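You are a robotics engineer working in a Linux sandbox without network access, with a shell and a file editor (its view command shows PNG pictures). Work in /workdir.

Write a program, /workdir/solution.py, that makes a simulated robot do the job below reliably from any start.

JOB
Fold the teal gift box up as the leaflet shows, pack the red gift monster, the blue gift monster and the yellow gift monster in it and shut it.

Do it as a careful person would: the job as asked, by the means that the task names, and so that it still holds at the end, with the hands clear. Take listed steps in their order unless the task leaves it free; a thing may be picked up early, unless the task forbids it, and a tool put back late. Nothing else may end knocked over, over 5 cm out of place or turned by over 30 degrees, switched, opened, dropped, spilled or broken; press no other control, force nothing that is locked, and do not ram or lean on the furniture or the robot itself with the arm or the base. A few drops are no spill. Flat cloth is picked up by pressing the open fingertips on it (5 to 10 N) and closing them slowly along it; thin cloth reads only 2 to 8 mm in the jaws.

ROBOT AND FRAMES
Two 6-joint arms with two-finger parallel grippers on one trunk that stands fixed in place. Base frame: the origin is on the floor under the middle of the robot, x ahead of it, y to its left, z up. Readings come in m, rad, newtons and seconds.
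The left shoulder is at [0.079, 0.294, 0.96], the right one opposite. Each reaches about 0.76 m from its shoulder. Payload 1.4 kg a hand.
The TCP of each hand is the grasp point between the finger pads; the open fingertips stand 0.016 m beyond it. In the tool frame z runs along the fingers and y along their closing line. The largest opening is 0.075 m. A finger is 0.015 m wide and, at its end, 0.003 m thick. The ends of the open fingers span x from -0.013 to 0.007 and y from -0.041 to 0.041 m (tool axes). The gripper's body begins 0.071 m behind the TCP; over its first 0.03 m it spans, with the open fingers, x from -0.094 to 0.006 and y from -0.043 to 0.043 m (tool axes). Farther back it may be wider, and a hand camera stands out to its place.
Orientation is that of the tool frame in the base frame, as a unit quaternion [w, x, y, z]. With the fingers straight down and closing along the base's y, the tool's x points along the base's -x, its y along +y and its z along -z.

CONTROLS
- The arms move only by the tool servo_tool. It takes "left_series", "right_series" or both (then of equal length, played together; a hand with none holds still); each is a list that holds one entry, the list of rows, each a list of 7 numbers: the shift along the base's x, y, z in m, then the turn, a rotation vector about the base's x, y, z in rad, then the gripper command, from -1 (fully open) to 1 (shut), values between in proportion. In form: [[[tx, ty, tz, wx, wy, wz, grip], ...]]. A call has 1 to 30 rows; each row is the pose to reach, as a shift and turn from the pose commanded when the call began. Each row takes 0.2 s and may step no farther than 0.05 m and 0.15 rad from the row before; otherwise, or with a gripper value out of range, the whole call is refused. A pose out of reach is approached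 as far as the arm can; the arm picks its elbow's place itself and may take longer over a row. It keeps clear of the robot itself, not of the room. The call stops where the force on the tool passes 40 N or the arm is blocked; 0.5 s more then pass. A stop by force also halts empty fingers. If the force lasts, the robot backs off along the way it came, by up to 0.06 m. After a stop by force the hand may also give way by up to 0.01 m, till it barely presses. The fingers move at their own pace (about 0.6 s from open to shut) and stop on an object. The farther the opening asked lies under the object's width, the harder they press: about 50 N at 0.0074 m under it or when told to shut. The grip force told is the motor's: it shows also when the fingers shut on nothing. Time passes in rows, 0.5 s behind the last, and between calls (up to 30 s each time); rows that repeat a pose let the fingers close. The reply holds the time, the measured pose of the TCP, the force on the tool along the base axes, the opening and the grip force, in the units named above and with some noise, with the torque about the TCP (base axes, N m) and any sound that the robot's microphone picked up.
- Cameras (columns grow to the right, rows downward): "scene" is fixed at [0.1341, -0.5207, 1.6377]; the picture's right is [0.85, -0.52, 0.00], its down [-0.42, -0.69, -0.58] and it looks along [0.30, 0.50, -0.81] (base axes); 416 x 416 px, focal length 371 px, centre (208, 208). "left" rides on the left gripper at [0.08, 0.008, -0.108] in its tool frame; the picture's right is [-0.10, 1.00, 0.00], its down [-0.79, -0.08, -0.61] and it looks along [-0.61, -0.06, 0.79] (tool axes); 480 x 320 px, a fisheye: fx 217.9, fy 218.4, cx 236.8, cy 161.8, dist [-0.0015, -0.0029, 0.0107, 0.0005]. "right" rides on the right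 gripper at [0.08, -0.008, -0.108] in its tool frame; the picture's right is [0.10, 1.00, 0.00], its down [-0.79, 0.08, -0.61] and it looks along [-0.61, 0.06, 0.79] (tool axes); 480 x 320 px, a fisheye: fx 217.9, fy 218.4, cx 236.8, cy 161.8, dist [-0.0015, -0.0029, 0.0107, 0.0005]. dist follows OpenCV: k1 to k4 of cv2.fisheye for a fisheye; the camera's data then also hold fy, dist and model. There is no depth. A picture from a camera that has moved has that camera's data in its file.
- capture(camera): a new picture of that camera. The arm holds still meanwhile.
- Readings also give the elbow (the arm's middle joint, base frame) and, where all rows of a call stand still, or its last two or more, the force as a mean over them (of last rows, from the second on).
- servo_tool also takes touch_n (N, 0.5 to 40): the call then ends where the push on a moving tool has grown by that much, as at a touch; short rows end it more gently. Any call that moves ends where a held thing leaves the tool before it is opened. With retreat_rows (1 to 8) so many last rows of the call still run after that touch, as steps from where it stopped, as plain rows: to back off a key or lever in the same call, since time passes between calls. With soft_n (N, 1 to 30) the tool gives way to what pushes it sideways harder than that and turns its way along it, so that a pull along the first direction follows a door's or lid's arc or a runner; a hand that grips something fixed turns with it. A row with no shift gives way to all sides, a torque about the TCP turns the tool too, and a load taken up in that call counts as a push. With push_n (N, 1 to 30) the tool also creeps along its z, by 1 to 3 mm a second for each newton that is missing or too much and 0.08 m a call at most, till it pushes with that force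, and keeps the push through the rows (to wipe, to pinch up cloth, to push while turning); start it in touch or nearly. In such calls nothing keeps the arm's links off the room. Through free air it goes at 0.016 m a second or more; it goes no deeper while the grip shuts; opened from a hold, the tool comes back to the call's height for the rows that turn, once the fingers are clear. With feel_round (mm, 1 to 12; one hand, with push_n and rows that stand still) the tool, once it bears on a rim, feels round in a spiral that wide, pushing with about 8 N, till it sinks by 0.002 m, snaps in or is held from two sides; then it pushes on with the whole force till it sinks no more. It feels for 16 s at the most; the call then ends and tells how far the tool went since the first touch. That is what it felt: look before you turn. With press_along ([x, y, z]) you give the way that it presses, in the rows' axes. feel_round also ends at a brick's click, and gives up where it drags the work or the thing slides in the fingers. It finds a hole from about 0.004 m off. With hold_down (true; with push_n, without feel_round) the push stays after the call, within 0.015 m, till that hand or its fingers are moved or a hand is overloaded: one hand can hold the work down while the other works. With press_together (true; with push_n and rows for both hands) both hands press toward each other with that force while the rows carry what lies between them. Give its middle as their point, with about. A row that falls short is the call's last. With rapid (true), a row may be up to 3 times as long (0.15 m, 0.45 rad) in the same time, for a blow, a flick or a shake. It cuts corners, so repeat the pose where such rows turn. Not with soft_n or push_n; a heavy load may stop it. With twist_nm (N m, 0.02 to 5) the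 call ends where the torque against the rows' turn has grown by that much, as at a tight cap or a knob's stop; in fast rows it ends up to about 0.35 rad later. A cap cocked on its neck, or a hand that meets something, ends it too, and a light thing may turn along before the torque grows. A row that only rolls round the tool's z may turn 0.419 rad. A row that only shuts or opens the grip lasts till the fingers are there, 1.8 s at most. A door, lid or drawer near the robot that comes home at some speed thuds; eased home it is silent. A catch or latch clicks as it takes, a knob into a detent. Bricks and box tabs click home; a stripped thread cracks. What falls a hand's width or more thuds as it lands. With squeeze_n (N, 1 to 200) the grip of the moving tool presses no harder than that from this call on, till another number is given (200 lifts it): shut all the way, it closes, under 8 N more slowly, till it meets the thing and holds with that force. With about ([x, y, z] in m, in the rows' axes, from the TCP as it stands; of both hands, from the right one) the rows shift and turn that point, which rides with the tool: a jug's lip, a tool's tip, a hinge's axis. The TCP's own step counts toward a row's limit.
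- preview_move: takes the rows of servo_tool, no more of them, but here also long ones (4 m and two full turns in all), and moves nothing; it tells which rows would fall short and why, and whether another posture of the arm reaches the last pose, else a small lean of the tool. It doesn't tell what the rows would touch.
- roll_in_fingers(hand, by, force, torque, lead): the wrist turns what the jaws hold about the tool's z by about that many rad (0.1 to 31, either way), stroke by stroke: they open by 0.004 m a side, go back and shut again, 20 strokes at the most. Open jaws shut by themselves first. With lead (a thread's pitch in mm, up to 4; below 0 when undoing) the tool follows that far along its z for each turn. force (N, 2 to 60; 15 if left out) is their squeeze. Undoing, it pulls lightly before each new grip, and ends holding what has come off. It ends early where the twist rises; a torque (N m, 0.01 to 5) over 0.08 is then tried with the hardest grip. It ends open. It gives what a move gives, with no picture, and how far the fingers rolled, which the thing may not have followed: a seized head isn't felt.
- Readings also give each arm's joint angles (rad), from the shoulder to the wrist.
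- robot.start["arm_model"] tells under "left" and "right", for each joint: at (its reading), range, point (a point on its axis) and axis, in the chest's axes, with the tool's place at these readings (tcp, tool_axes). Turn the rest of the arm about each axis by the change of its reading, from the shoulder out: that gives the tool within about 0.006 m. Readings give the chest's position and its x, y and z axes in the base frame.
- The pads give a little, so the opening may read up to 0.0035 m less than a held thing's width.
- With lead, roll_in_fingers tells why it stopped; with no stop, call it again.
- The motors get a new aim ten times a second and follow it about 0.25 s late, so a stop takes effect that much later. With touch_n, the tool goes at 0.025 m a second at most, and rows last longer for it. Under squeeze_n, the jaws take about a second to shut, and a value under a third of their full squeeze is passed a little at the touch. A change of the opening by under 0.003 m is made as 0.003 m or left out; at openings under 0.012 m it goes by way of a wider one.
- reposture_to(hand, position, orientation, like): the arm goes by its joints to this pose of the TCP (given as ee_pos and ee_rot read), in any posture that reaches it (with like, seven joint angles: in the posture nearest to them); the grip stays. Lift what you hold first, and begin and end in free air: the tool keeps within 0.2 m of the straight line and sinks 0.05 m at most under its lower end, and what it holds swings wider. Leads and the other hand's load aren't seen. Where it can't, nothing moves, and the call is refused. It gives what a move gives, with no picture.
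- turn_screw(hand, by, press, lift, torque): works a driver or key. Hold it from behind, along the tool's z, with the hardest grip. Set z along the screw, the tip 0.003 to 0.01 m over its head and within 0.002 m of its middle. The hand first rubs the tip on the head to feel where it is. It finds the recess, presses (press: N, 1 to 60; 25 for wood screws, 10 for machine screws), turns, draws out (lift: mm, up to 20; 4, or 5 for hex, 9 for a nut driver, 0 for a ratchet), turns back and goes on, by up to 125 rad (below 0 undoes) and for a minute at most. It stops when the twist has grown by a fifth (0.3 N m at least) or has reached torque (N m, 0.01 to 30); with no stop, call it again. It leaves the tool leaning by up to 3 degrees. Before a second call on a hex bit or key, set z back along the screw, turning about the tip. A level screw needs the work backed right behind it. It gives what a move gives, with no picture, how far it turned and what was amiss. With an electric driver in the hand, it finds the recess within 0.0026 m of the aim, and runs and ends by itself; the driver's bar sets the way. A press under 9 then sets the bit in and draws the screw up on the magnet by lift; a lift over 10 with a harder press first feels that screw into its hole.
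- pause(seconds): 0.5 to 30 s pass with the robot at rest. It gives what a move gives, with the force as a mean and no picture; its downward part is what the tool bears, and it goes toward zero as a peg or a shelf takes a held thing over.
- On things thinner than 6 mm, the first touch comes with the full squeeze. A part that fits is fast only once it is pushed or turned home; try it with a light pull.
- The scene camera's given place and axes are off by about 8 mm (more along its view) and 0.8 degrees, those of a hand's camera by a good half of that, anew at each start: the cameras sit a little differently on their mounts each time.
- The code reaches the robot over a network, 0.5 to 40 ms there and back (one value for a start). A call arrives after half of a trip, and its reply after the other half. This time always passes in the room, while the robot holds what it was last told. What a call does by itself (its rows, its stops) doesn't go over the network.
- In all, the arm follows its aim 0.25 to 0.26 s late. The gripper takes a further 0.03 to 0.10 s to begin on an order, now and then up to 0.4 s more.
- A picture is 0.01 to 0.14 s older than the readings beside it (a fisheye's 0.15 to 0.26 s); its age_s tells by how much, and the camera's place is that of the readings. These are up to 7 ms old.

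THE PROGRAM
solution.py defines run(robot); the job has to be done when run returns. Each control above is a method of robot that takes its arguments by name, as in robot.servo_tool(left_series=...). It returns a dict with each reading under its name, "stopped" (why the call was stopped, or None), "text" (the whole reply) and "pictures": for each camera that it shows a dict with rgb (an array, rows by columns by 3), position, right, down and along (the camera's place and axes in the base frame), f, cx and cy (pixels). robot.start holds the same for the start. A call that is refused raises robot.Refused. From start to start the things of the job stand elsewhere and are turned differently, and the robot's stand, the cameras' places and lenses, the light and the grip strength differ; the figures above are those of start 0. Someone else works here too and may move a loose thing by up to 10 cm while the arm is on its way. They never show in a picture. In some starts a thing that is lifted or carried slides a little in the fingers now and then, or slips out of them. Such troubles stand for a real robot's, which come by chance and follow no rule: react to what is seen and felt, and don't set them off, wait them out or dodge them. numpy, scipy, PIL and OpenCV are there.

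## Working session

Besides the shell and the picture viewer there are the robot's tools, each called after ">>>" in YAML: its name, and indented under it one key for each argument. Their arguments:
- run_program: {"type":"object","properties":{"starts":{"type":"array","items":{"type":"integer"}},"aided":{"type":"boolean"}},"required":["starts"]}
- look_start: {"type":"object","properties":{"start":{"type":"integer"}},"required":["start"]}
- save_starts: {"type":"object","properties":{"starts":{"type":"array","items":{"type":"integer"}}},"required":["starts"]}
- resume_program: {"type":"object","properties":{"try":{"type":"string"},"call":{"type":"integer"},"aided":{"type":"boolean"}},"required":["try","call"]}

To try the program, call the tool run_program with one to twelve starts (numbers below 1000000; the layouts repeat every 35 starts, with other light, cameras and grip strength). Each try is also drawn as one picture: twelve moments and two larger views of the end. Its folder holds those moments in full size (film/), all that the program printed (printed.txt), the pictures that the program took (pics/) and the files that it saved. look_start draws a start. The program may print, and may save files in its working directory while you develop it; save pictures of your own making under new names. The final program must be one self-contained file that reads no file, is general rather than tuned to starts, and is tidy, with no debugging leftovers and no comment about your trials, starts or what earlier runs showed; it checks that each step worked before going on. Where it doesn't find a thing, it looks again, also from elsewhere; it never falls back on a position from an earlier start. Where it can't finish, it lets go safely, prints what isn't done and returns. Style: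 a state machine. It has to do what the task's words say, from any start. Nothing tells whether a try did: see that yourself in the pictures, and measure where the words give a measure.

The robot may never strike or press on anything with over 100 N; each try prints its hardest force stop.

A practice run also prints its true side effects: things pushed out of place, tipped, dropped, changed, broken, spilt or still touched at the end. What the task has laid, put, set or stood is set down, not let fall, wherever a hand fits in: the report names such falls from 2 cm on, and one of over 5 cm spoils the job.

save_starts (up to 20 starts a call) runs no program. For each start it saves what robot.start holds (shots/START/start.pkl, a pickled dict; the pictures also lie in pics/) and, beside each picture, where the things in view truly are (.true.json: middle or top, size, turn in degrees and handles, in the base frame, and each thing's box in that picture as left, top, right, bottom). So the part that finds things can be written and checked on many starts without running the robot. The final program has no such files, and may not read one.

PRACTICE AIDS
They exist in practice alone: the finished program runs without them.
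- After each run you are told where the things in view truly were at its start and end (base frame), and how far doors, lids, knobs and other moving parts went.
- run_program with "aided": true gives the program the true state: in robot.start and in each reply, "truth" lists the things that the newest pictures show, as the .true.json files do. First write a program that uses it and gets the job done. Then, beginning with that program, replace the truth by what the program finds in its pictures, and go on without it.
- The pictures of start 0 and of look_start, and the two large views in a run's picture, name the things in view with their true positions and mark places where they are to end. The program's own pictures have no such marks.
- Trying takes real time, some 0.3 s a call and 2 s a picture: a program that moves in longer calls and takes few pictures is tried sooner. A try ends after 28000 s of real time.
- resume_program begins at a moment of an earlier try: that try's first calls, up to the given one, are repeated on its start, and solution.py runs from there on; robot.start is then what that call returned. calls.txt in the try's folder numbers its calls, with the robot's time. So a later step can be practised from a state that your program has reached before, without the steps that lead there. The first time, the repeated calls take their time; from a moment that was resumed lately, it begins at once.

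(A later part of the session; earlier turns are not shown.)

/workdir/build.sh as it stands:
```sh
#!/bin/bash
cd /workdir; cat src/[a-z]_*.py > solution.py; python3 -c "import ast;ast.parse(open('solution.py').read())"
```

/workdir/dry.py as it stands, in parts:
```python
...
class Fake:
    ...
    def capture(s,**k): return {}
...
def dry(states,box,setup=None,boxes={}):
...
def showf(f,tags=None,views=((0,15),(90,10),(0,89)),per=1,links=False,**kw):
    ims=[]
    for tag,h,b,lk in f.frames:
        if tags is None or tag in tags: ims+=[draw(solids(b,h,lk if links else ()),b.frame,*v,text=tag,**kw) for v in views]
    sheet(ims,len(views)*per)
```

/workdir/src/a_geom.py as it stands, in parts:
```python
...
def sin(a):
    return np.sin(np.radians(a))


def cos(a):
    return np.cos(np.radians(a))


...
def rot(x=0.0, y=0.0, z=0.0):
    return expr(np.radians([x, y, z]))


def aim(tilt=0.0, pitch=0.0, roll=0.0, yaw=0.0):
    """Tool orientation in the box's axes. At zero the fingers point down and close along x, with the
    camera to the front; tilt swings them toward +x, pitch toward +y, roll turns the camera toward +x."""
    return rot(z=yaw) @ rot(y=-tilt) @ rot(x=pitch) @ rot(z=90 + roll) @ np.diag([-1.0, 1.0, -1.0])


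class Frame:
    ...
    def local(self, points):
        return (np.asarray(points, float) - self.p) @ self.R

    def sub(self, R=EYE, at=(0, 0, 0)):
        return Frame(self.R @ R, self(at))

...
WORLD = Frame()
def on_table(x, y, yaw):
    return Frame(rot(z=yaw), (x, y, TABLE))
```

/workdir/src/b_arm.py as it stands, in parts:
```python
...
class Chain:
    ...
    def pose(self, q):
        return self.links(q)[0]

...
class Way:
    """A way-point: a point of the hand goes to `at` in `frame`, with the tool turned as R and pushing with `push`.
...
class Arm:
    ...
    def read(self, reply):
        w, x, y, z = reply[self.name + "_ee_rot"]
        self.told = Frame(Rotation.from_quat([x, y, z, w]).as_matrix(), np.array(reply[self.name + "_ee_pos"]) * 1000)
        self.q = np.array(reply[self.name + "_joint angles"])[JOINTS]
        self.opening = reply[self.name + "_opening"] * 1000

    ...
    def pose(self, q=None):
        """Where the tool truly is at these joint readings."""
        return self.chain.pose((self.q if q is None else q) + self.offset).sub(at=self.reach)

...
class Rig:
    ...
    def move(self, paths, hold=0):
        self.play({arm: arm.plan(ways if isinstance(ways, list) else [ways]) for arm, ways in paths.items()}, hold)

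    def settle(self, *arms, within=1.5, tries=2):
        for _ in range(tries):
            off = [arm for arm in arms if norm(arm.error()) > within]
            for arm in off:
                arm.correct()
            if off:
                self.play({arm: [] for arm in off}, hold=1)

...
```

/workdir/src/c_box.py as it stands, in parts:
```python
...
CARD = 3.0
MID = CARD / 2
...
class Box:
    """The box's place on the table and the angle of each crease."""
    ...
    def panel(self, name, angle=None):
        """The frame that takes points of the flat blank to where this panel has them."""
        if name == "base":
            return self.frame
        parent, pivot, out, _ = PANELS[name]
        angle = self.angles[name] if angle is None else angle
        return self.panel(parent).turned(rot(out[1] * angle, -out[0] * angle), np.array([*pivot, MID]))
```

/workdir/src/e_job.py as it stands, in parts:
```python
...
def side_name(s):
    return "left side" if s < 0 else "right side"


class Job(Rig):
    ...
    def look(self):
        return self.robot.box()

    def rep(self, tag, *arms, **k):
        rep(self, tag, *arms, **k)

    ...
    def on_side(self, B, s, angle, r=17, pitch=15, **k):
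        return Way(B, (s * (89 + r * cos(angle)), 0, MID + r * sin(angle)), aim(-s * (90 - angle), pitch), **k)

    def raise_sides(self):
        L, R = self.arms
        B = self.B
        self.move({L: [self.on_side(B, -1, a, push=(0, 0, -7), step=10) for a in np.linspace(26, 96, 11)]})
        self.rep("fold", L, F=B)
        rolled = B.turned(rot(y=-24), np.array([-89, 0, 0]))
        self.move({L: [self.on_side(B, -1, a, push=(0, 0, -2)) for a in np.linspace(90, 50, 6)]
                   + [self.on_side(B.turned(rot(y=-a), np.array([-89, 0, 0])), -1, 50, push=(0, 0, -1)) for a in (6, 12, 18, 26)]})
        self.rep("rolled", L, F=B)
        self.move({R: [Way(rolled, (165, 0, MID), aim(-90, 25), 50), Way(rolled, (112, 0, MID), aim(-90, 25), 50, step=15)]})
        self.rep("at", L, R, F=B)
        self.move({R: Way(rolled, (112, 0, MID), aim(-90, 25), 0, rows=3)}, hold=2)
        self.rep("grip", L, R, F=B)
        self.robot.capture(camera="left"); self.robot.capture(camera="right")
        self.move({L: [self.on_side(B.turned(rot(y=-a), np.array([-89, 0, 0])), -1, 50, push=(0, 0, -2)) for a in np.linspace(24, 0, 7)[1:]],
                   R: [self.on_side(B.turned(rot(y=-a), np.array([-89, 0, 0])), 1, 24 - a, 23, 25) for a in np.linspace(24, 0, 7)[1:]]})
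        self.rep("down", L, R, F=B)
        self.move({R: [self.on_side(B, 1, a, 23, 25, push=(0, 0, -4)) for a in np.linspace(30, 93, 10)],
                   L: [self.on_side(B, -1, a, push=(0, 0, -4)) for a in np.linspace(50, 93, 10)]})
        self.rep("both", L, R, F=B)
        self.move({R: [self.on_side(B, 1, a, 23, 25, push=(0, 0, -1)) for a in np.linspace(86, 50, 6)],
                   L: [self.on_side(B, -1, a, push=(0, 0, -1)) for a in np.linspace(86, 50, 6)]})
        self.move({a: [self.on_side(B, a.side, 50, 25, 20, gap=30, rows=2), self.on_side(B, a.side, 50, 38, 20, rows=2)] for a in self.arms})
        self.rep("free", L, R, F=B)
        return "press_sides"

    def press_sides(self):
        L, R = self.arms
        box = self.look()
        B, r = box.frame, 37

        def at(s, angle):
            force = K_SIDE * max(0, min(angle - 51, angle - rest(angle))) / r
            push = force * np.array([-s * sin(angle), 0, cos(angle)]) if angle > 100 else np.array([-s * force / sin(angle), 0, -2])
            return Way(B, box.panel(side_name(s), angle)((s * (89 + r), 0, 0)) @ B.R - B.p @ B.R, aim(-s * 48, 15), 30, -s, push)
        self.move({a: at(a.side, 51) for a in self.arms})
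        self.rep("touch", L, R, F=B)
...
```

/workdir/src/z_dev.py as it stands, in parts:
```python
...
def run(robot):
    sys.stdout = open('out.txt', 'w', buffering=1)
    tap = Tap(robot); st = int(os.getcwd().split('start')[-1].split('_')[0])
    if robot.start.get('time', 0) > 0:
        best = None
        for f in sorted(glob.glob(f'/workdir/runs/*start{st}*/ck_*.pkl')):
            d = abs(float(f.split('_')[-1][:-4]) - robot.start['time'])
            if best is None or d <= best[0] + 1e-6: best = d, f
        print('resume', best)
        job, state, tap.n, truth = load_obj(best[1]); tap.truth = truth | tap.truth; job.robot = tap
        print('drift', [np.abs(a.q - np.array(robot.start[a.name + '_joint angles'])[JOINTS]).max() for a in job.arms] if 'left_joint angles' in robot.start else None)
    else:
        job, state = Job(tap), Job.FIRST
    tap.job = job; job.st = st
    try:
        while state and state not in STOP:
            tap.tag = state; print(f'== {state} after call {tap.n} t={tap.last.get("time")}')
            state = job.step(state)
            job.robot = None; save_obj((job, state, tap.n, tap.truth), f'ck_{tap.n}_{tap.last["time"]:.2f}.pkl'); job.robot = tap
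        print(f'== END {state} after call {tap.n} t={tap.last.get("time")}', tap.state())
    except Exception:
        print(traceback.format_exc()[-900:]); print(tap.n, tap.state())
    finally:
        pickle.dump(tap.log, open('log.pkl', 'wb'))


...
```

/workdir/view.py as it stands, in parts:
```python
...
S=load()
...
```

View /workdir/tmp/a.png

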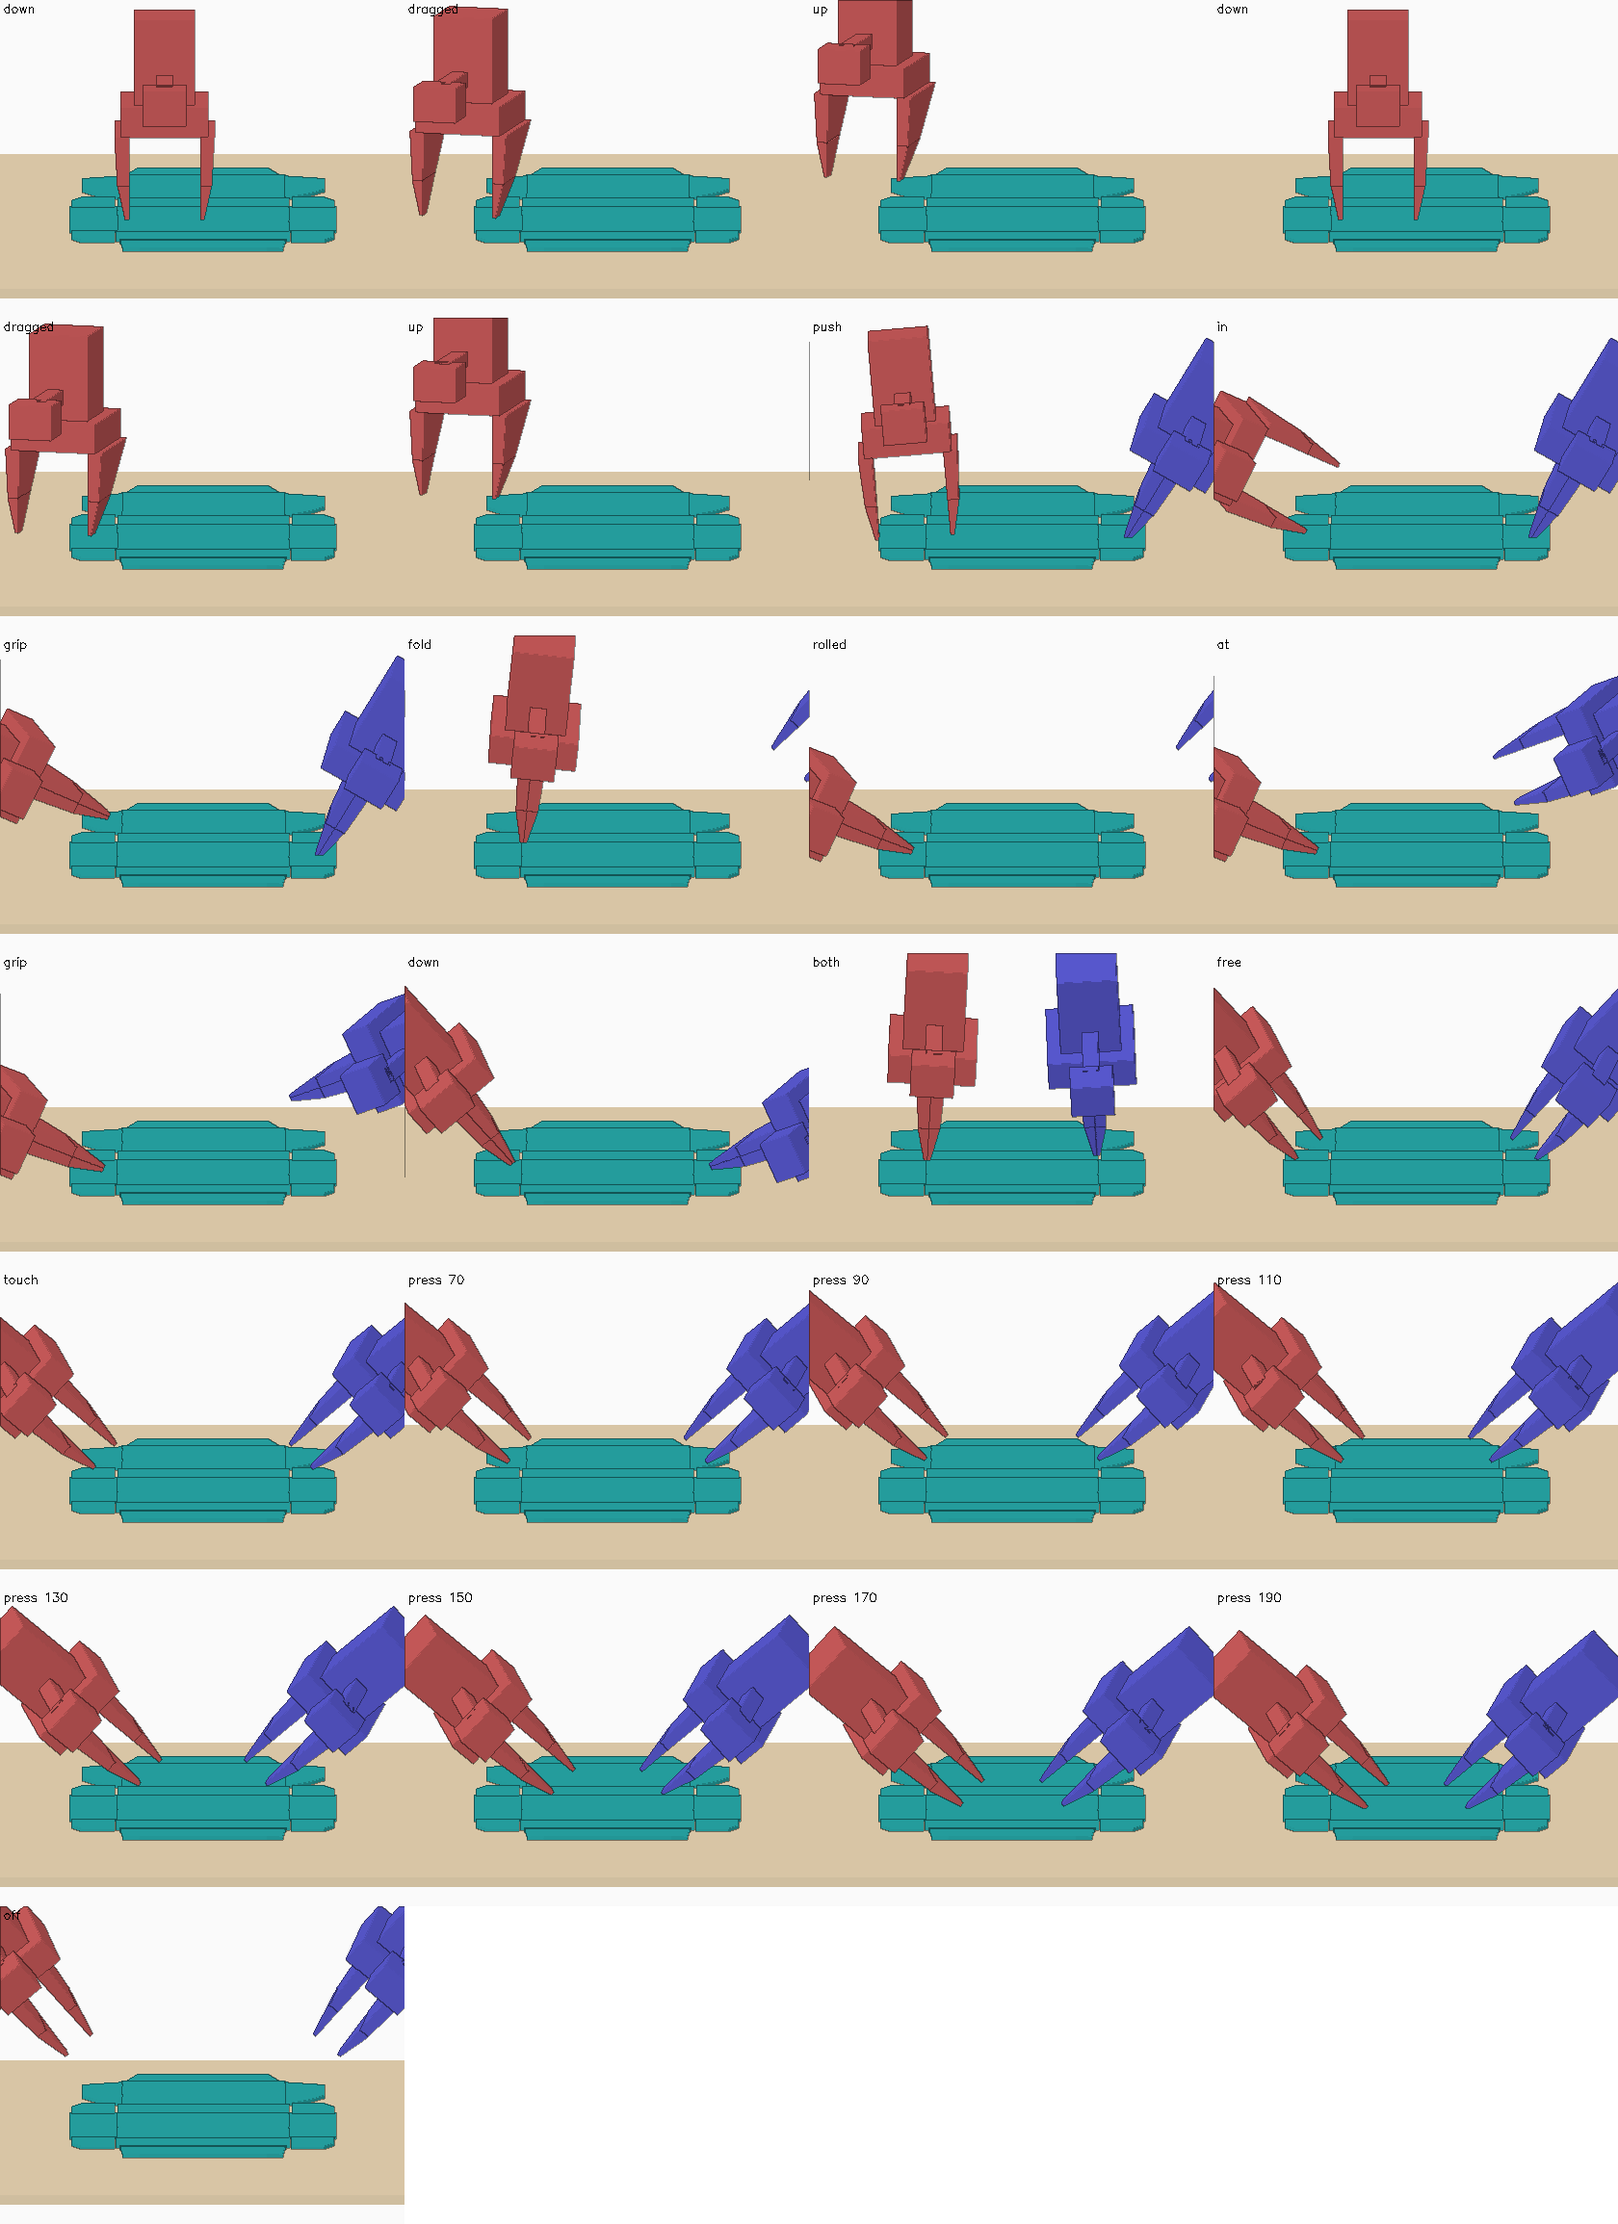

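>>> run_program:
  starts: [13]
  aided: true

```text
start 13: the program ran to its end; ended at 65 s after 35 calls; force stops 0; side effects: none; picture: runs/018_start13/film.png
truly, at the start (base frame, m): teal gift box middle [0.441, 0.059, 0.741], turned -70.0 degrees; gift monster middle [0.573, -0.158, 0.76], turned -166.0 degrees; teal gift box inside top [0.442, 0.059, 0.743], turned -70.0 degrees; gift monster middle [0.593, -0.237, 0.759], turned -166.0 degrees; gift monster middle [0.613, -0.314, 0.76], turned -166.0 degrees; teal gift box inner wall middle [0.296, 0.005, 0.741], turned to -0.0 degrees (shut 90.0, open 0.0); teal gift box wall top middle [0.322, 0.015, 0.741], turned to -0.0 degrees (shut 90.0, open 0.0); teal gift box left front ear middle [0.308, 0.131, 0.741], turned to -0.0 degrees (shut 90.0, open 0.0); teal gift box front wall middle [0.348, 0.025, 0.741], turned to -0.0 degrees (shut 90.0, open 0.0); teal gift box right front ear middle [0.386, -0.082, 0.741], turned to -0.0 degrees (shut 90.0, open 0.0); teal gift box left side middle [0.401, 0.165, 0.741], turned to 0.0 degrees (shut 90.0, open 0.0); teal gift box right side middle [0.48, -0.048, 0.741], turned to 0.0 degrees (shut 90.0, open 0.0); gift tray middle [0.593, -0.236, 0.745], turned -166.0 degrees; teal gift box left back ear middle [0.494, 0.199, 0.741], turned to 0.0 degrees (shut 90.0, open 0.0); teal gift box back wall middle [0.533, 0.093, 0.741], turned to -0.0 degrees (shut 90.0, open 0.0); teal gift box right back ear middle [0.572, -0.014, 0.741], turned to 0.0 degrees (shut 90.0, open 0.0)
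truly, at the end (base frame, m): teal gift box middle [0.417, 0.1, 0.741], turned -73.0 degrees; gift monster middle [0.573, -0.158, 0.76], turned -166.0 degrees; teal gift box inside top [0.418, 0.101, 0.743], turned -73.0 degrees; gift monster middle [0.593, -0.237, 0.759], turned -166.0 degrees; teal gift box right side middle [0.451, -0.009, 0.742], turned to 0.0 degrees (shut 90.0, open 0.0); teal gift box left side middle [0.383, 0.208, 0.748], turned to 15.2 degrees (shut 90.0, open 0.0); teal gift box left back ear middle [0.477, 0.237, 0.748], turned to 0.1 degrees (shut 90.0, open 0.0); teal gift box right front ear middle [0.355, -0.038, 0.742], turned to 0.2 degrees (shut 90.0, open 0.0); teal gift box right back ear middle [0.544, 0.021, 0.742], turned to 0.7 degrees (shut 90.0, open 0.0); teal gift box front wall middle [0.322, 0.071, 0.742], turned to 0.4 degrees (shut 90.0, open 0.0); teal gift box back wall middle [0.511, 0.129, 0.741], turned to 0.0 degrees (shut 90.0, open 0.0); teal gift box wall top middle [0.296, 0.062, 0.742], turned to -0.0 degrees (shut 90.0, open 0.0); teal gift box left front ear middle [0.288, 0.178, 0.748], turned to 0.1 degrees (shut 90.0, open 0.0); teal gift box inner wall middle [0.27, 0.054, 0.742], turned to -0.0 degrees (shut 90.0, open 0.0); teal gift box left lid wing middle [0.573, 0.257, 0.742], turned to 0.0 degrees (shut 90.0, open 0.0); teal gift box right lid wing middle [0.634, 0.06, 0.742], turned to 1.3 degrees (shut 90.0, open 0.0)
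truly, parts that move: teal gift box inner wall turns from 90 (shut) to 0 (open) degrees: -0 at the start, -0 to -0 on the way, -0 at the end; teal gift box wall top turns from 90 (shut) to 0 (open) degrees: -0 at the start, -0 to -0 on the way, -0 at the end; teal gift box left front ear turns from 90 (shut) to 0 (open) degrees: -0 at the start, -0 to 0.1 on the way, 0.1 at the end; teal gift box front wall turns from 90 (shut) to 0 (open) degrees: -0 at the start, -0 to 1.1 on the way, 0.4 at the end; teal gift box right front ear turns from 90 (shut) to 0 (open) degrees: -0 at the start, -0 to 0.2 on the way, 0.2 at the end; teal gift box left side turns from 90 (shut) to 0 (open) degrees: 0 at the start, 0 to 93.9 on the way, 15.2 at the end; teal gift box right side turns from 90 (shut) to 0 (open) degrees: 0 at the start, -0.1 to 12.5 on the way, 0 at the end; teal gift box left back ear turns from 90 (shut) to 0 (open) degrees: 0 at the start, 0 to 0.1 on the way, 0.1 at the end
```

```bash
cd /workdir; cat $(ls -d runs/* | tail -1)/out.txt
```

```text
== drag after call 0 t=0.0
  3 down: L tip(-42 -3 1) err(-2 -2 -2) F(-0 0 -9) g74.6 | box [441  59 741] -70 t0 
  4 dragged: L tip(-85 6 3) err(-2 -4 -0) F(-5 0 -10) g74.9 | box [416 127 741] -77 t0 
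  5 up: L tip(-78 17 43) err(4 7 -0) F(-0 -1 -2) g74.9 | box [416 127 741] -77 t0 
  6 down: L tip(-40 -3 1) err(-0 -3 -2) F(-0 0 -9) g74.9 | box [416 127 741] -77 t0 
  7 dragged: L tip(-55 1 2) err(-2 -3 -1) F(-5 0 -8) g74.9 | box [411 157 741] -81 t0 
  8 up: L tip(-50 8 44) err(3 4 1) F(-1 -1 1) g74.9 | box [411 157 741] -81 t0 
== scoop after call 8 t=15.0
 10 push: L tip(-101 -2 3) err(-0 -2 -0) F(7 0 -4) g74.9 R tip(121 -11 -1) err(1 -10 -4) F(1 0 -16) g0.0 | box [411 157 742] -81 t0 
 12 in: L tip(-105 0 41) err(-5 3 -3) F(2 -0 -0) g74.9 | box [412 157 750] -81 t5 LS=2 RS=5
 13 grip: L tip(-106 -1 42) err(-4 2 -1) F(2 1 -1) g2.0 | box [412 155 761] -81 t13 BW=3 LS=13 RS=12
== raise_sides after call 14 t=32.1
 15 fold: L tip(-84 -2 13) err(3 -2 -5) F(-1 -1 -2) g2.0 | box [407 149 742] -83 t0 LS=94
 16 rolled: L tip(-107 2 3) err(-2 2 -5) F(0 0 1) g2.0 | box [414 153 742] -82 t0 LS=25
 17 at: L tip(-107 2 3) err(-2 2 -5) F(0 1 1) g2.0 R tip(95 -3 79) err(1 -3 -4) F(-1 1 -0) g50.2 | box [413 153 742] -82 t0 LS=25
 18 grip: L tip(-107 2 3) err(-1 2 -4) F(0 1 1) g2.0 R tip(95 -0 80) err(1 -0 -3) F(-0 -0 0) g0.0 | box [413 153 742] -82 t0 LS=25
 21 down: L tip(-102 -4 11) err(-2 -4 -4) F(2 0 -4) g2.0 R tip(111 -4 7) err(1 -3 -4) F(-0 1 1) g0.0 | box [406 154 742] -82 t0 LS=49
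 22 both: L tip(-87 -1 14) err(0 -1 -4) F(-1 -1 0) g2.0 R tip(87 -8 8) err(-1 -7 -16) F(1 -1 2) g0.0 | box [409 153 742] -83 t0 LS=92
 24 free: L tip(-112 1 30) err(1 1 -1) F(-1 -1 1) g29.7 R tip(113 -2 30) err(-0 -2 -1) F(1 -0 1) g30.0 | box [410 155 741] -81 t0 LS=48
== press_sides after call 24 t=51.3
 25 touch: L tip(-107 -3 31) err(-3 -2 -9) F(-1 -1 2) g29.7 R tip(110 -7 23) err(6 -7 -17) F(1 -1 2) g30.0 | box [410 153 742] -81 t0 LS=48
 26 press 70: L tip(-81 -14 43) err(11 -13 -4) F(0 -0 2) g29.7 R tip(78 -10 46) err(-14 -10 -1) F(-1 -0 2) g30.0 | box [412 122 742] -76 t0 LS=48
 27 press 90: L tip(-52 -20 57) err(27 -18 7) F(-0 -0 2) g29.7 R tip(44 -23 61) err(-35 -22 10) F(-0 -0 3) g30.0 | box [417 100 742] -73 t0 LS=48
 28 press 110: L tip(-37 -28 59) err(30 -26 10) F(2 1 -1) g29.7 R tip(25 -33 54) err(-42 -31 5) F(-1 0 -0) g30.0 | box [417 100 742] -73 t0 LS=48
 29 press 130: L tip(-35 -38 30) err(20 -36 -12) F(1 0 -2) g29.7 R tip(28 -42 16) err(-28 -40 -26) F(0 -1 -2) g30.0 | box [417 100 741] -73 t0 LS=37
 30 press 150: L tip(-38 -39 12) err(9 -38 -19) F(2 -0 -8) g29.4 R tip(30 -42 12) err(-18 -40 -20) F(-1 1 -11) g29.0 | box [417 100 741] -73 t0 
 31 press 170: L tip(-40 -38 10) err(2 -37 -10) F(3 1 -20) g28.4 R tip(33 -43 8) err(-10 -40 -12) F(0 2 -21) g28.4 | box [417 100 741] -73 t0 
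 32 press 190: L tip(-41 -40 7) err(1 -38 -9) F(3 2 -23) g28.1 R tip(35 -45 3) err(-7 -42 -14) F(2 2 -22) g28.1 | box [417 100 741] -73 t0 
 34 off: L tip(-130 10 93) err(-0 10 3) F(0 -1 -1) g29.7 R tip(127 5 95) err(-3 5 5) F(1 -1 -1) g30.0 | box [417 100 741] -73 t0 LS=15
== END None after call 35 t=65.0 box [417 100 741] -73 t0 LS=15
```

```bash
cd /workdir; python3 - <<'E'
import re
s=open('src/e_job.py').read()
i=s.index('    def raise_sides(self):')
s=s[:i]+'''    def raise_sides(self):
        L, R = self.arms
        B = self.B
        for h, t in ((50, 64), (80, 80), (120, 90), (170, 90)):
            self.move({L: Way(B, (-106, 0, h), aim(t, 15), step=15)})
            self.rep(f"air {h}", L, F=B)
        self.robot.capture(camera="scene")
        self.move({L: [Way(B, (-106, 0, 60), aim(70, 15), step=15), self.on_side(B, -1, 26, step=10)]})
        self.rep("back", L, F=B)
        self.move({L: [self.on_side(B, -1, a, push=(0, 0, -2)) for a in np.linspace(26, 96, 11)]})
        self.rep("fold", L, F=B)
        self.move({L: [self.on_side(B, -1, a) for a in np.linspace(90, 50, 6)] + [self.on_side(B, -1, 50, 25, 20, gap=30, rows=2), self.on_side(B, -1, 50, 38, 20, rows=2)]})
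        B, holder = self.look().frame, aim(-40, 12)
        self.move({R: [Way(B, (60, 0, 25), holder, 0), Way(B, (60, 0, 3), holder, step=6), Way(B, (60, 0, 3), holder, push=(0, 0, -18), rows=3)]})
        self.rep("free", L, R)
        return "press_sides"

    def press_sides(self):
        L, R = self.arms
        for r, tops in ((37, (50, 70, 90, 110, 130, 150, 170, 190, 210, 230)),):
            for top in tops:
                box = self.look()
                B = box.frame
                x = min(top, 175)
                extra = max(0, top - 170) / 4
                self.move({L: [Way(B, B.local(box.panel("left side", a)((-89 - r, 0, 0))), aim(48, 15), 30, 1, (0, 0, -extra)) for a in np.linspace(x - (15 if 50 < top <= 170 else 0), x, 4)]})
                self.rep(f"press {top}", L)
                self.settle(L, tries=1 if top <= 170 else 0)
                self.rep(f"  settled", L)
        self.robot.capture(camera="left")
        self.move({L: [Way(B, (-(89 + r * cos(x)), 0, r * sin(x) + 3), aim(48, 15), 30, 1) for x in np.linspace(165, 85, 9)]
                   + [Way(B, (-130, 0, 90), aim(40, 15))]})
        self.rep("off", L, R, F=B)
        self.robot.capture(camera="left")
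        return None
'''
open('src/e_job.py','w').write(s)
E
./build.sh
```

```text
(no output)
```

>>> resume_program:
  try: "018_start13"
  call: 14
  aided: true

```text
start 13: the program ran to its end; ended at 34 s after 2 calls; force stops 0; side effects: gift pack left side is still touched; picture: runs/019_start13/film.png
truly, at the start (base frame, m): teal gift box middle [0.441, 0.059, 0.741], turned -70.0 degrees; gift monster middle [0.573, -0.158, 0.76], turned -166.0 degrees; teal gift box inside top [0.442, 0.059, 0.743], turned -70.0 degrees; gift monster middle [0.593, -0.237, 0.759], turned -166.0 degrees; gift monster middle [0.613, -0.314, 0.76], turned -166.0 degrees; teal gift box inner wall middle [0.296, 0.005, 0.741], turned to -0.0 degrees (shut 90.0, open 0.0); teal gift box wall top middle [0.322, 0.015, 0.741], turned to -0.0 degrees (shut 90.0, open 0.0); teal gift box left front ear middle [0.308, 0.131, 0.741], turned to -0.0 degrees (shut 90.0, open 0.0); teal gift box front wall middle [0.348, 0.025, 0.741], turned to -0.0 degrees (shut 90.0, open 0.0); teal gift box right front ear middle [0.386, -0.082, 0.741], turned to -0.0 degrees (shut 90.0, open 0.0); teal gift box left side middle [0.401, 0.165, 0.741], turned to 0.0 degrees (shut 90.0, open 0.0); teal gift box right side middle [0.48, -0.048, 0.741], turned to 0.0 degrees (shut 90.0, open 0.0); gift tray middle [0.593, -0.236, 0.745], turned -166.0 degrees; teal gift box left back ear middle [0.494, 0.199, 0.741], turned to 0.0 degrees (shut 90.0, open 0.0); teal gift box back wall middle [0.533, 0.093, 0.741], turned to -0.0 degrees (shut 90.0, open 0.0); teal gift box right back ear middle [0.572, -0.014, 0.741], turned to 0.0 degrees (shut 90.0, open 0.0)
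truly, at the end (base frame, m): teal gift box middle [0.409, 0.153, 0.793], turned -82.0 degrees; gift monster middle [0.573, -0.158, 0.76], turned -166.0 degrees; teal gift box inside top [0.411, 0.153, 0.794], turned -82.0 degrees; gift monster middle [0.593, -0.237, 0.759], turned -166.0 degrees; gift monster middle [0.613, -0.314, 0.76], turned -166.0 degrees; teal gift box left side middle [0.394, 0.263, 0.819], turned to -3.0 degrees (shut 90.0, open 0.0); teal gift box left front ear middle [0.295, 0.249, 0.82], turned to 0.1 degrees (shut 90.0, open 0.0); teal gift box left back ear middle [0.492, 0.276, 0.819], turned to 0.1 degrees (shut 90.0, open 0.0); teal gift box right side middle [0.424, 0.044, 0.766], turned to 1.4 degrees (shut 90.0, open 0.0); teal gift box front wall middle [0.311, 0.139, 0.794], turned to 0.8 degrees (shut 90.0, open 0.0); teal gift box back wall middle [0.507, 0.167, 0.792], turned to -0.9 degrees (shut 90.0, open 0.0); teal gift box right back ear middle [0.522, 0.058, 0.765], turned to 0.2 degrees (shut 90.0, open 0.0); teal gift box right front ear middle [0.325, 0.03, 0.767], turned to 0.2 degrees (shut 90.0, open 0.0); teal gift box wall top middle [0.284, 0.136, 0.795], turned to -0.0 degrees (shut 90.0, open 0.0); teal gift box inner wall middle [0.257, 0.132, 0.795], turned to -0.0 degrees (shut 90.0, open 0.0); teal gift box left lid wing middle [0.589, 0.28, 0.815], turned to 0.0 degrees (shut 90.0, open 0.0)
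truly, parts that move: teal gift box inner wall turns from 90 (shut) to 0 (open) degrees: -0 at the start, -0 to -0 on the way, -0 at the end; teal gift box wall top turns from 90 (shut) to 0 (open) degrees: -0 at the start, -0 to -0 on the way, -0 at the end; teal gift box left front ear turns from 90 (shut) to 0 (open) degrees: -0 at the start, -0 to 0.1 on the way, 0.1 at the end; teal gift box front wall turns from 90 (shut) to 0 (open) degrees: -0 at the start, -0 to 1.1 on the way, 0.8 at the end; teal gift box right front ear turns from 90 (shut) to 0 (open) degrees: -0 at the start, -0 to 0.2 on the way, 0.2 at the end; teal gift box left side turns from 90 (shut) to 0 (open) degrees: 0 at the start, -3 to 13.2 on the way, -3 at the end; teal gift box right side turns from 90 (shut) to 0 (open) degrees: 0 at the start, -0.1 to 12.5 on the way, 1.4 at the end; teal gift box left back ear turns from 90 (shut) to 0 (open) degrees: 0 at the start, 0 to 0.1 on the way, 0.1 at the end
```

```bash
cd /workdir; ls -d runs/* | tail -1; cat $(ls -d runs/* | tail -1)/out.txt
```

```text
runs/019_start13
resume (0.0, '/workdir/runs/018_start13/ck_14_32.10.pkl')
drift [np.float64(0.0), np.float64(0.0)]
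== raise_sides after call 14 t=32.1
 15 air 50: L tip(-103 1 52) err(2 1 1) F(-1 -1 -1) g2.0 | box [411 153 769] -82 t13 LS=11 RS=4
 16 air 80: L tip(-105 -2 72) err(1 -2 -7) F(-2 -2 2) g2.0 | box [409 153 793] -82 t14 LS=-3
Traceback (most recent call last):
  File "solution.py", line 498, in run
    state = job.step(state)
  File "solution.py", line 342, in step
    return getattr(self, state)()
           ~~~~~~~~~~~~~~~~~~~~^^
  File "solution.py", line 402, in raise_sides
    self.move({L: Way(B, (-106, 0, h), aim(t, 15), step=15)})
    ~~~~~~~~~^^^^^^^^^^^^^^^^^^^^^^^^^^^^^^^^^^^^^^^^^^^^^^^^
  File "solution.py", line 220, in move
    self.play({arm: arm.plan(ways if isinstance(ways, list) else [ways]) for arm, ways in paths.items()}, hold)
                    ~~~~~~~~^^^^^^^^^^^^^^^^^^^^^^^^^^^^^^^^^^^^^^^^^^^^
  File "solution.py", line 187, in plan
    raise Halt(f"the {self.name} hand cannot reach {target.p.round()}")
<run_path>.Halt: the left hand cannot reach [388. 276. 848.]

16 box [409 153 793] -82 t14 LS=-3
```

```bash
cd /workdir; python3 - <<'E'
s=open('src/e_job.py').read()
s=s.replace("for h, t in ((50, 64), (80, 80), (120, 90), (170, 90)):","for h, t in ((50, 64), (85, 82), (100, 82)):").replace('''        self.robot.capture(camera="scene")\n''','')
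s=s.replace('''        self.rep("fold", L, F=B)
        self.move({L: [self.on_side(B, -1, a) for a in np.linspace(90, 50, 6)] +''','''        self.rep("fold", L, F=B)
        for a in (80, 65, 55):
            self.move({L: self.on_side(B, -1, a)}); self.rep(f"return {a}", L, F=B)
        self.move({L: Way(B, (-100, 0, 50), aim(35, 15), step=10)}); self.rep(f"lifted", L, F=B)
        self.move({L: [self.on_side(B, -1, a, step=10) for a in np.linspace(55, 50, 2)] +''')
open('src/e_job.py','w').write(s)
s=open('src/z_dev.py').read()
s=s.replace("print(traceback.format_exc()[-900:])","print(traceback.format_exc()[-200:] if isinstance(sys.exc_info()[1], Halt) else traceback.format_exc()[-700:])")
open('src/z_dev.py','w').write(s)
E
./build.sh; python3 - <<'E'
from dry import *
def su(j): j.B=S.on_table(410,155,-82)
f=dry(['scoop','raise_sides','press_sides'],S.Box(410,155,-82))
E
```

```text
time 49.2
```

>>> resume_program:
  try: "018_start13"
  call: 14
  aided: true

```text
start 13: the program ran to its end; ended at 71 s after 28 calls; force stops 1, the hardest at 40 N; side effects: gift pack is still touched; gift pack left side is still touched; picture: runs/020_start13/film.png
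truly, at the start (base frame, m): teal gift box middle [0.441, 0.059, 0.741], turned -70.0 degrees; gift monster middle [0.573, -0.158, 0.76], turned -166.0 degrees; teal gift box inside top [0.442, 0.059, 0.743], turned -70.0 degrees; gift monster middle [0.593, -0.237, 0.759], turned -166.0 degrees; gift monster middle [0.613, -0.314, 0.76], turned -166.0 degrees; teal gift box inner wall middle [0.296, 0.005, 0.741], turned to -0.0 degrees (shut 90.0, open 0.0); teal gift box wall top middle [0.322, 0.015, 0.741], turned to -0.0 degrees (shut 90.0, open 0.0); teal gift box left front ear middle [0.308, 0.131, 0.741], turned to -0.0 degrees (shut 90.0, open 0.0); teal gift box front wall middle [0.348, 0.025, 0.741], turned to -0.0 degrees (shut 90.0, open 0.0); teal gift box right front ear middle [0.386, -0.082, 0.741], turned to -0.0 degrees (shut 90.0, open 0.0); teal gift box left side middle [0.401, 0.165, 0.741], turned to 0.0 degrees (shut 90.0, open 0.0); teal gift box right side middle [0.48, -0.048, 0.741], turned to 0.0 degrees (shut 90.0, open 0.0); gift tray middle [0.593, -0.236, 0.745], turned -166.0 degrees; teal gift box left back ear middle [0.494, 0.199, 0.741], turned to 0.0 degrees (shut 90.0, open 0.0); teal gift box back wall middle [0.533, 0.093, 0.741], turned to -0.0 degrees (shut 90.0, open 0.0); teal gift box right back ear middle [0.572, -0.014, 0.741], turned to 0.0 degrees (shut 90.0, open 0.0)
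truly, at the end (base frame, m): teal gift box middle [0.405, 0.148, 0.741], turned -82.0 degrees; gift monster middle [0.573, -0.158, 0.76], turned -166.0 degrees; teal gift box inside top [0.407, 0.149, 0.743], turned -82.0 degrees; gift monster middle [0.593, -0.237, 0.759], turned -166.0 degrees; gift monster middle [0.613, -0.314, 0.76], turned -166.0 degrees; teal gift box left side middle [0.396, 0.214, 0.75], turned to 159.7 degrees (shut 90.0, open 0.0); teal gift box right side middle [0.42, 0.036, 0.742], turned to 1.1 degrees (shut 90.0, open 0.0); teal gift box left back ear middle [0.471, 0.233, 0.775], turned to -76.9 degrees (shut 90.0, open 0.0); teal gift box left front ear middle [0.318, 0.213, 0.777], turned to -76.9 degrees (shut 90.0, open 0.0); teal gift box right front ear middle [0.321, 0.022, 0.742], turned to 0.8 degrees (shut 90.0, open 0.0); teal gift box front wall middle [0.307, 0.135, 0.742], turned to 0.1 degrees (shut 90.0, open 0.0); teal gift box right back ear middle [0.518, 0.049, 0.742], turned to 1.0 degrees (shut 90.0, open 0.0); teal gift box back wall middle [0.503, 0.162, 0.741], turned to 0.1 degrees (shut 90.0, open 0.0); teal gift box wall top middle [0.279, 0.131, 0.742], turned to -0.0 degrees (shut 90.0, open 0.0); teal gift box inner wall middle [0.252, 0.128, 0.742], turned to -0.0 degrees (shut 90.0, open 0.0); teal gift box left lid wing middle [0.585, 0.277, 0.742], turned to 0.0 degrees (shut 90.0, open 0.0)
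truly, parts that move: teal gift box inner wall turns from 90 (shut) to 0 (open) degrees: -0 at the start, -0 to -0 on the way, -0 at the end; teal gift box wall top turns from 90 (shut) to 0 (open) degrees: -0 at the start, -0 to -0 on the way, -0 at the end; teal gift box left front ear turns from 90 (shut) to 0 (open) degrees: -0 at the start, -78.9 to 0.1 on the way, -76.9 at the end; teal gift box front wall turns from 90 (shut) to 0 (open) degrees: -0 at the start, -0 to 1 on the way, 0.1 at the end; teal gift box right front ear turns from 90 (shut) to 0 (open) degrees: -0 at the start, -0 to 0.8 on the way, 0.8 at the end; teal gift box left side turns from 90 (shut) to 0 (open) degrees: 0 at the start, -3.1 to 161.8 on the way, 159.7 at the end; teal gift box right side turns from 90 (shut) to 0 (open) degrees: 0 at the start, 0 to 4.1 on the way, 1.1 at the end; teal gift box left back ear turns from 90 (shut) to 0 (open) degrees: 0 at the start, -78.9 to 0.1 on the way, -76.9 at the end
```

```bash
cd /workdir; ls -d runs/* | tail -1; cat $(ls -d runs/* | tail -1)/out.txt
```

```text
runs/020_start13
resume (0.0, '/workdir/runs/018_start13/ck_14_32.10.pkl')
drift [np.float64(0.0), np.float64(0.0)]
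== raise_sides after call 14 t=32.1
 15 air 50: L tip(-103 0 52) err(3 0 1) F(-1 -1 -1) g2.0 | box [411 153 769] -82 t13 LS=11 RS=4
 16 air 85: L tip(-105 -2 77) err(1 -2 -8) F(-2 -3 2) g2.0 | box [410 153 800] -82 t13 LS=-3
 17 air 100: L tip(-104 -4 92) err(2 -4 -7) F(-3 -3 1) g2.0 | box [407 151 816] -82 t11 LS=-3
 18 back: L tip(-103 -5 12) err(1 -5 2) F(2 0 -3) g2.0 | box [408 151 747] -82 t3 LS=20 RS=2
 19 fold: L tip(-78 -1 16) err(9 -1 -2) F(-2 -0 1) g2.0 | box [410 143 743] -83 t1 LS=92
 20 return 80: L tip(-95 -3 16) err(-3 -3 -2) F(1 0 1) g2.0 | box [407 156 743] -81 t1 LS=80
 21 return 65: L tip(-97 -3 15) err(-1 -3 -2) F(-1 -0 3) g2.0 | box [408 152 743] -82 t1 LS=64
 22 return 55: L tip(-99 -3 11) err(-0 -3 -4) F(-1 -0 3) g2.0 | box [408 151 742] -82 t1 LS=55
 23 lifted: L tip(-98 -1 47) err(2 -1 -3) F(-2 -1 3) g2.0 | box [409 151 763] -82 t9 LS=46
 25 free: L tip(-117 6 32) err(2 -0 1) F(-1 -0 1) g29.7 R tip(61 -9 -2) err(0 -8 -4) F(-0 1 -18) g0.0 | box [404 150 741] -82 t0 LS=45
== press_sides after call 25 t=49.7
 26 press 50: L tip(-109 5 38) err(-5 4 -2) F(1 -0 1) g30.0 | box [404 150 741] -82 t0 LS=53
 27   settled: L tip(-106 -2 38) err(-2 -2 -2) F(1 -0 1) g30.0 | box [404 150 741] -82 t0 LS=58
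 28 press 70: L tip(-100 -1 41) err(-7 -1 -6) F(5 1 -2) g30.0 | box [404 150 741] -82 t0 LS=65
 29   settled: L tip(-95 -2 43) err(-2 -2 -4) F(4 1 -1) g30.0 | box [404 150 741] -82 t0 LS=75
 30 press 90: L tip(-87 -1 45) err(-6 -1 -4) F(5 1 -2) g30.0 | box [404 150 741] -82 t0 LS=89
 31   settled: L tip(-85 -1 45) err(-4 -1 -4) F(6 1 -2) g30.0 | box [404 150 741] -82 t0 LS=93
 32 press 110: L tip(-72 4 44) err(-4 4 -3) F(4 0 -1) g30.0 | box [404 150 741] -82 t0 LS=114
 33   settled: L tip(-71 4 45) err(-3 3 -3) F(4 -0 -1) g30.0 | box [404 150 741] -82 t0 LS=115
 34 press 130: L tip(-63 3 40) err(-6 3 -2) F(6 0 -3) g30.0 | box [404 150 741] -82 t0 LS=131
 35   settled: L tip(-60 3 40) err(-3 3 -2) F(6 0 -3) g30.0 | box [404 150 741] -82 t0 LS=135
 36 press 150: L tip(-56 3 36) err(-8 3 4) F(11 3 -7) g29.7 | box [404 150 741] -82 t0 LS=141 LFE=-12 LBE=-12
 37   settled: L tip(-54 3 34) err(-6 2 1) F(14 3 -10) g29.7 | box [404 150 741] -82 t0 LS=146 LFE=-25 LBE=-25
 38 press 170: L tip(-51 3 28) err(-7 2 7) F(16 4 -13) g29.7 | box [404 149 741] -82 t0 LS=156 LFE=-60 LBE=-60
 39   settled: L tip(-49 4 25) err(-5 3 5) F(20 5 -16) g29.7 | box [404 149 741] -82 t0 LS=161 LFE=-78 LBE=-78
 40 press 190: L tip(-50 3 23) err(-7 4 6) F(22 6 -21) g29.4 | box [405 149 741] -82 t0 LS=162 LFE=-79 LBE=-79
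 40   settled: L tip(-50 3 23) err(-7 4 6) F(22 6 -21) g29.4 | box [405 149 741] -82 t0 LS=162 LFE=-79 LBE=-79
 41 press 210: L tip(-50 3 21) err(-8 2 4) F(22 6 -26) g29.0 | box [405 149 741] -82 t0 LS=162 LFE=-79 LBE=-79
 41   settled: L tip(-50 3 21) err(-8 2 4) F(22 6 -26) g29.0 | box [405 149 741] -82 t0 LS=162 LFE=-79 LBE=-79
   ODD 42 stopped in row 4 (left hand): the force on the tool passed its limit at 40 N (the readings are from after the stop); the commanded pose is now the measured one {} time: 70.5
left_ee_pos: [0.3982, 0.2047, 0.7783]
left_ee_rot: [0.145, -0.132, 0.893, -0.406]
left_wrist_force: [-1.3, 5.2, 8.3]
left_mean force: [-10.08, 18.73, 33.67]
left_wrist_torque: [0.14, 0.13, -0.03]
left_opening: 0.0294
left_finger_force: 0.1
left_joint angles: [-0.108, 0.597, 0.0, 2.288, -0
<run_path>.Halt: the move was stopped (stopped in row 4 (left hand): the force on the tool passed its limit at 40 N (the readings are from after the stop); the commanded pose is now the measured one)

42 box [405 148 741] -82 t0 LS=160 LFE=-77 LBE=-77
```

```bash
cd /workdir; python3 - <<'E'
s=open('src/e_job.py').read()
i=s.index('    def raise_sides(self):')
s=s[:i]+'''    def raise_sides(self):
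        L, R = self.arms
        B = self.B
        self.move({L: [Way(B, (-106, 0, 50), aim(64, 15), step=15), Way(B, (-106, 0, 105), aim(80, 15), step=15)],
                   R: Way(B, (160, 0, 58), aim(-64, 25), 50, -1)})
        self.move({R: Way(B, (108, 0, 33), aim(-64, 25), 50, -1, step=15)})
        self.rep("under", L, R, F=B)
        up = B.sub(at=(0, 0, 45))
        self.move({L: self.on_side(up, -1, 18, step=10), R: self.on_side(up, 1, 26, 22, 25, finger=-1, step=5)})
        self.rep("level", L, R, F=B)
        self.move({L: self.on_side(up, -1, 26, rows=4), R: self.on_side(up, 1, 26, 22, 25, gap=0, finger=-1, rows=4)}, hold=2)
        self.rep("grip", L, R, F=B)
        self.move({a: [self.on_side(B.sub(at=(0, 0, 45 * min(1, 1.6 * (1 - k)))), a.side, 26 + 70 * k, 20 + 3 * a.side, 20 + 5 * a.side)
                       for k in np.linspace(0.1, 1, 10)] for a in self.arms})
        self.rep("both", L, R, F=B)
        self.move({a: [self.on_side(B, a.side, x, 20 + 3 * a.side, 20 + 5 * a.side) for x in np.linspace(89, 55, 5)]
                   + [self.on_side(B, a.side, 52, 20 + 3 * a.side, 20 + 5 * a.side, gap=30, rows=2), self.on_side(B, a.side, 52, 75, 20)] for a in self.arms})
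        self.rep("free", L, R, F=B)
        return "left_side"

    def hold(self, arm, B, at, R, force=18):
        at = np.array([*at, CARD])
        return [Way(B, at + (0, 0, 65), R, 0), Way(B, at + (0, 0, 22), R, step=25), Way(B, at, R, step=6), Way(B, at, R, push=(0, 0, -force), rows=3)]

    def let_go(self, arm):
        f = arm.pose(arm.goal)
        return [Way(WORLD, f((0, 0, 16)), f.R, rows=2), Way(WORLD, f((0, 0, 16)) + (0, 0, 75), f.R)]

    def press_side(self, arm, other, top):
        box = self.look()
        B, s, name, r = box.frame, arm.side, side_name(arm.side), 37
        start = box.angles[name]

        def at(angle, r=r, off=0, force=0):
            push = force * np.array([-s * sin(angle), 0, cos(angle)]) - (0, 0, force / 4)
            return Way(B, B.local(box.panel(name, angle)((s * (89 + r), 0, -off))), aim(-s * 48, 15), 30, -s, push)
        self.move({other: self.hold(other, B, (-s * 25, 0), aim(s * 35, 15)), arm: [at(start, 70, 10), at(start, r, 8)]})
        self.rep("ready", arm, other)
        self.move({arm: [at(a, force=min(5 + (a - 60) / 40, 0.15 * (a - start))) for a in np.linspace(start, 135, 10)]})
        self.rep("135", arm)
        self.move({arm: at(top, force=7 + (top - 135))})
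        self.rep("top", arm)
        self.move({arm: [at(a, force=max(0, a - 85) / 10) for a in np.linspace(130, 75, 6)] + [at(70, 80, 10)], other: []})
        self.move({other: self.let_go(other)})
        self.rep("off", arm)

    def left_side(self):
        self.press_side(self.left, self.right, 141)
        return "right_side"

    def right_side(self):
        self.press_side(self.right, self.left, 145)
        return "left_ears"

    def fold_ear(self, arm, s, end, pitch, top):
        """end: -1 front ear, 1 back ear."""
        box = self.look()
        B, name = box.frame, side_name(s)
        lean = min(88, box.angles[name] + 5)
        F = box.panel(name, lean).sub(rot(y=s * 90), (s * 89, end * 71, MID))    # upright axes at the ear's hinge
        t, depth = (40, 24) if end < 0 else (34, 24)
        edge = -6 if end < 0 else 7
        lead = 0 if end < 0 else depth * np.tan(np.radians(pitch))

        def at(angle, gap=60, off=0, high=0, force=0, **k):
            normal = np.array([-s * cos(angle), -end * sin(angle), 0])
            thick = 7 * max(0, cos(angle))
            p = t * np.array([-s * sin(angle), end * cos(angle), 0]) - normal * (MID + off + thick) + (0, lead, 47.5 - depth + high)
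            return Way(F, p, aim(0, pitch), gap, s, force * normal, (edge, 0, 16), **k)
        self.move({arm: [at(0, off=12, high=50), at(0, off=12, step=20)]})
        self.rep("beside", arm)
        self.move({arm: [at(a, force=2) for a in np.linspace(0, 130, 11)]})
        self.rep("swept", arm)
        self.move({arm: [at(a, t * sin(a) + 3 + 30 * (1 - k), rows=1) for k in np.linspace(0.2, 1, 5) for a in [130 + (top - 130) * k]]}, hold=2)
        self.rep("pinched", arm)
        self.move({arm: [at(a, 55) for a in (140, 120, 100, 85)] + [at(85, 55, high=50)]})
        self.rep("off", arm)

    def left_ears(self):
        L, R = self.arms
        self.move({R: self.hold(R, self.look().frame, (25, 0), aim(-35, 15))})
        self.fold_ear(L, -1, -1, 42, 155)
        self.fold_ear(L, -1, 1, 8, 165)
        self.move({R: self.let_go(R)})
        return "right_ears"

    def right_ears(self):
        L, R = self.arms
        B = self.look().frame
        self.move({R: Way(B, (140, -60, 100), aim(-20, 35)), L: self.hold(L, B, (-25, 0), aim(35, 15))})
        self.fold_ear(R, 1, -1, 42, 160)
        self.fold_ear(R, 1, 1, 42, 175)
        self.move({L: self.let_go(L), R: Way(B, (170, -60, 120), aim(-30, 25))})
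        return None
'''
open('src/e_job.py','w').write(s)
E
./build.sh; python3 - <<'E'
from dry import *
P=(410,155,-82)
up={'left side':48,'right side':48}; up2={'left side':82,'right side':82}
f=dry(['scoop','raise_sides','left_side','right_side','left_ears','right_ears'],S.Box(*P),boxes={'left_side':S.Box(*P,up),'left_ears':S.Box(*P,up2)})
showf(f,tags=('beside','swept','pinched'),views=((0,89),),per=6,size=(280,300),scale=0.8)
E
```

```text
left_ears after off the left hand cannot reach [265. 280. 820.]
time 52.5Traceback (most recent call last):
  File "<stdin>", line 5, in <module>
  File "/workdir/dry.py", line 27, in showf
    sheet(ims,len(views)*per)
    ~~~~~^^^^^^^^^^^^^^^^^^^^
  File "/workdir/view.py", line 47, in sheet
    cv2.imwrite(path,np.vstack([np.hstack(ims[i:i+n]) for i in range(0,len(ims),n)])[...,::-1])
                     ~~~~~~~~~^^^^^^^^^^^^^^^^^^^^^^^^^^^^^^^^^^^^^^^^^^^^^^^^^^^^^^
    return _nx.concatenate(arrs, 0, dtype=dtype, casting=casting)
           ~~~~~~~~~~~~~~~^^^^^^^^^^^^^^^^^^^^^^^^^^^^^^^^^^^^^^^
ValueError: need at least one array to concatenate
```

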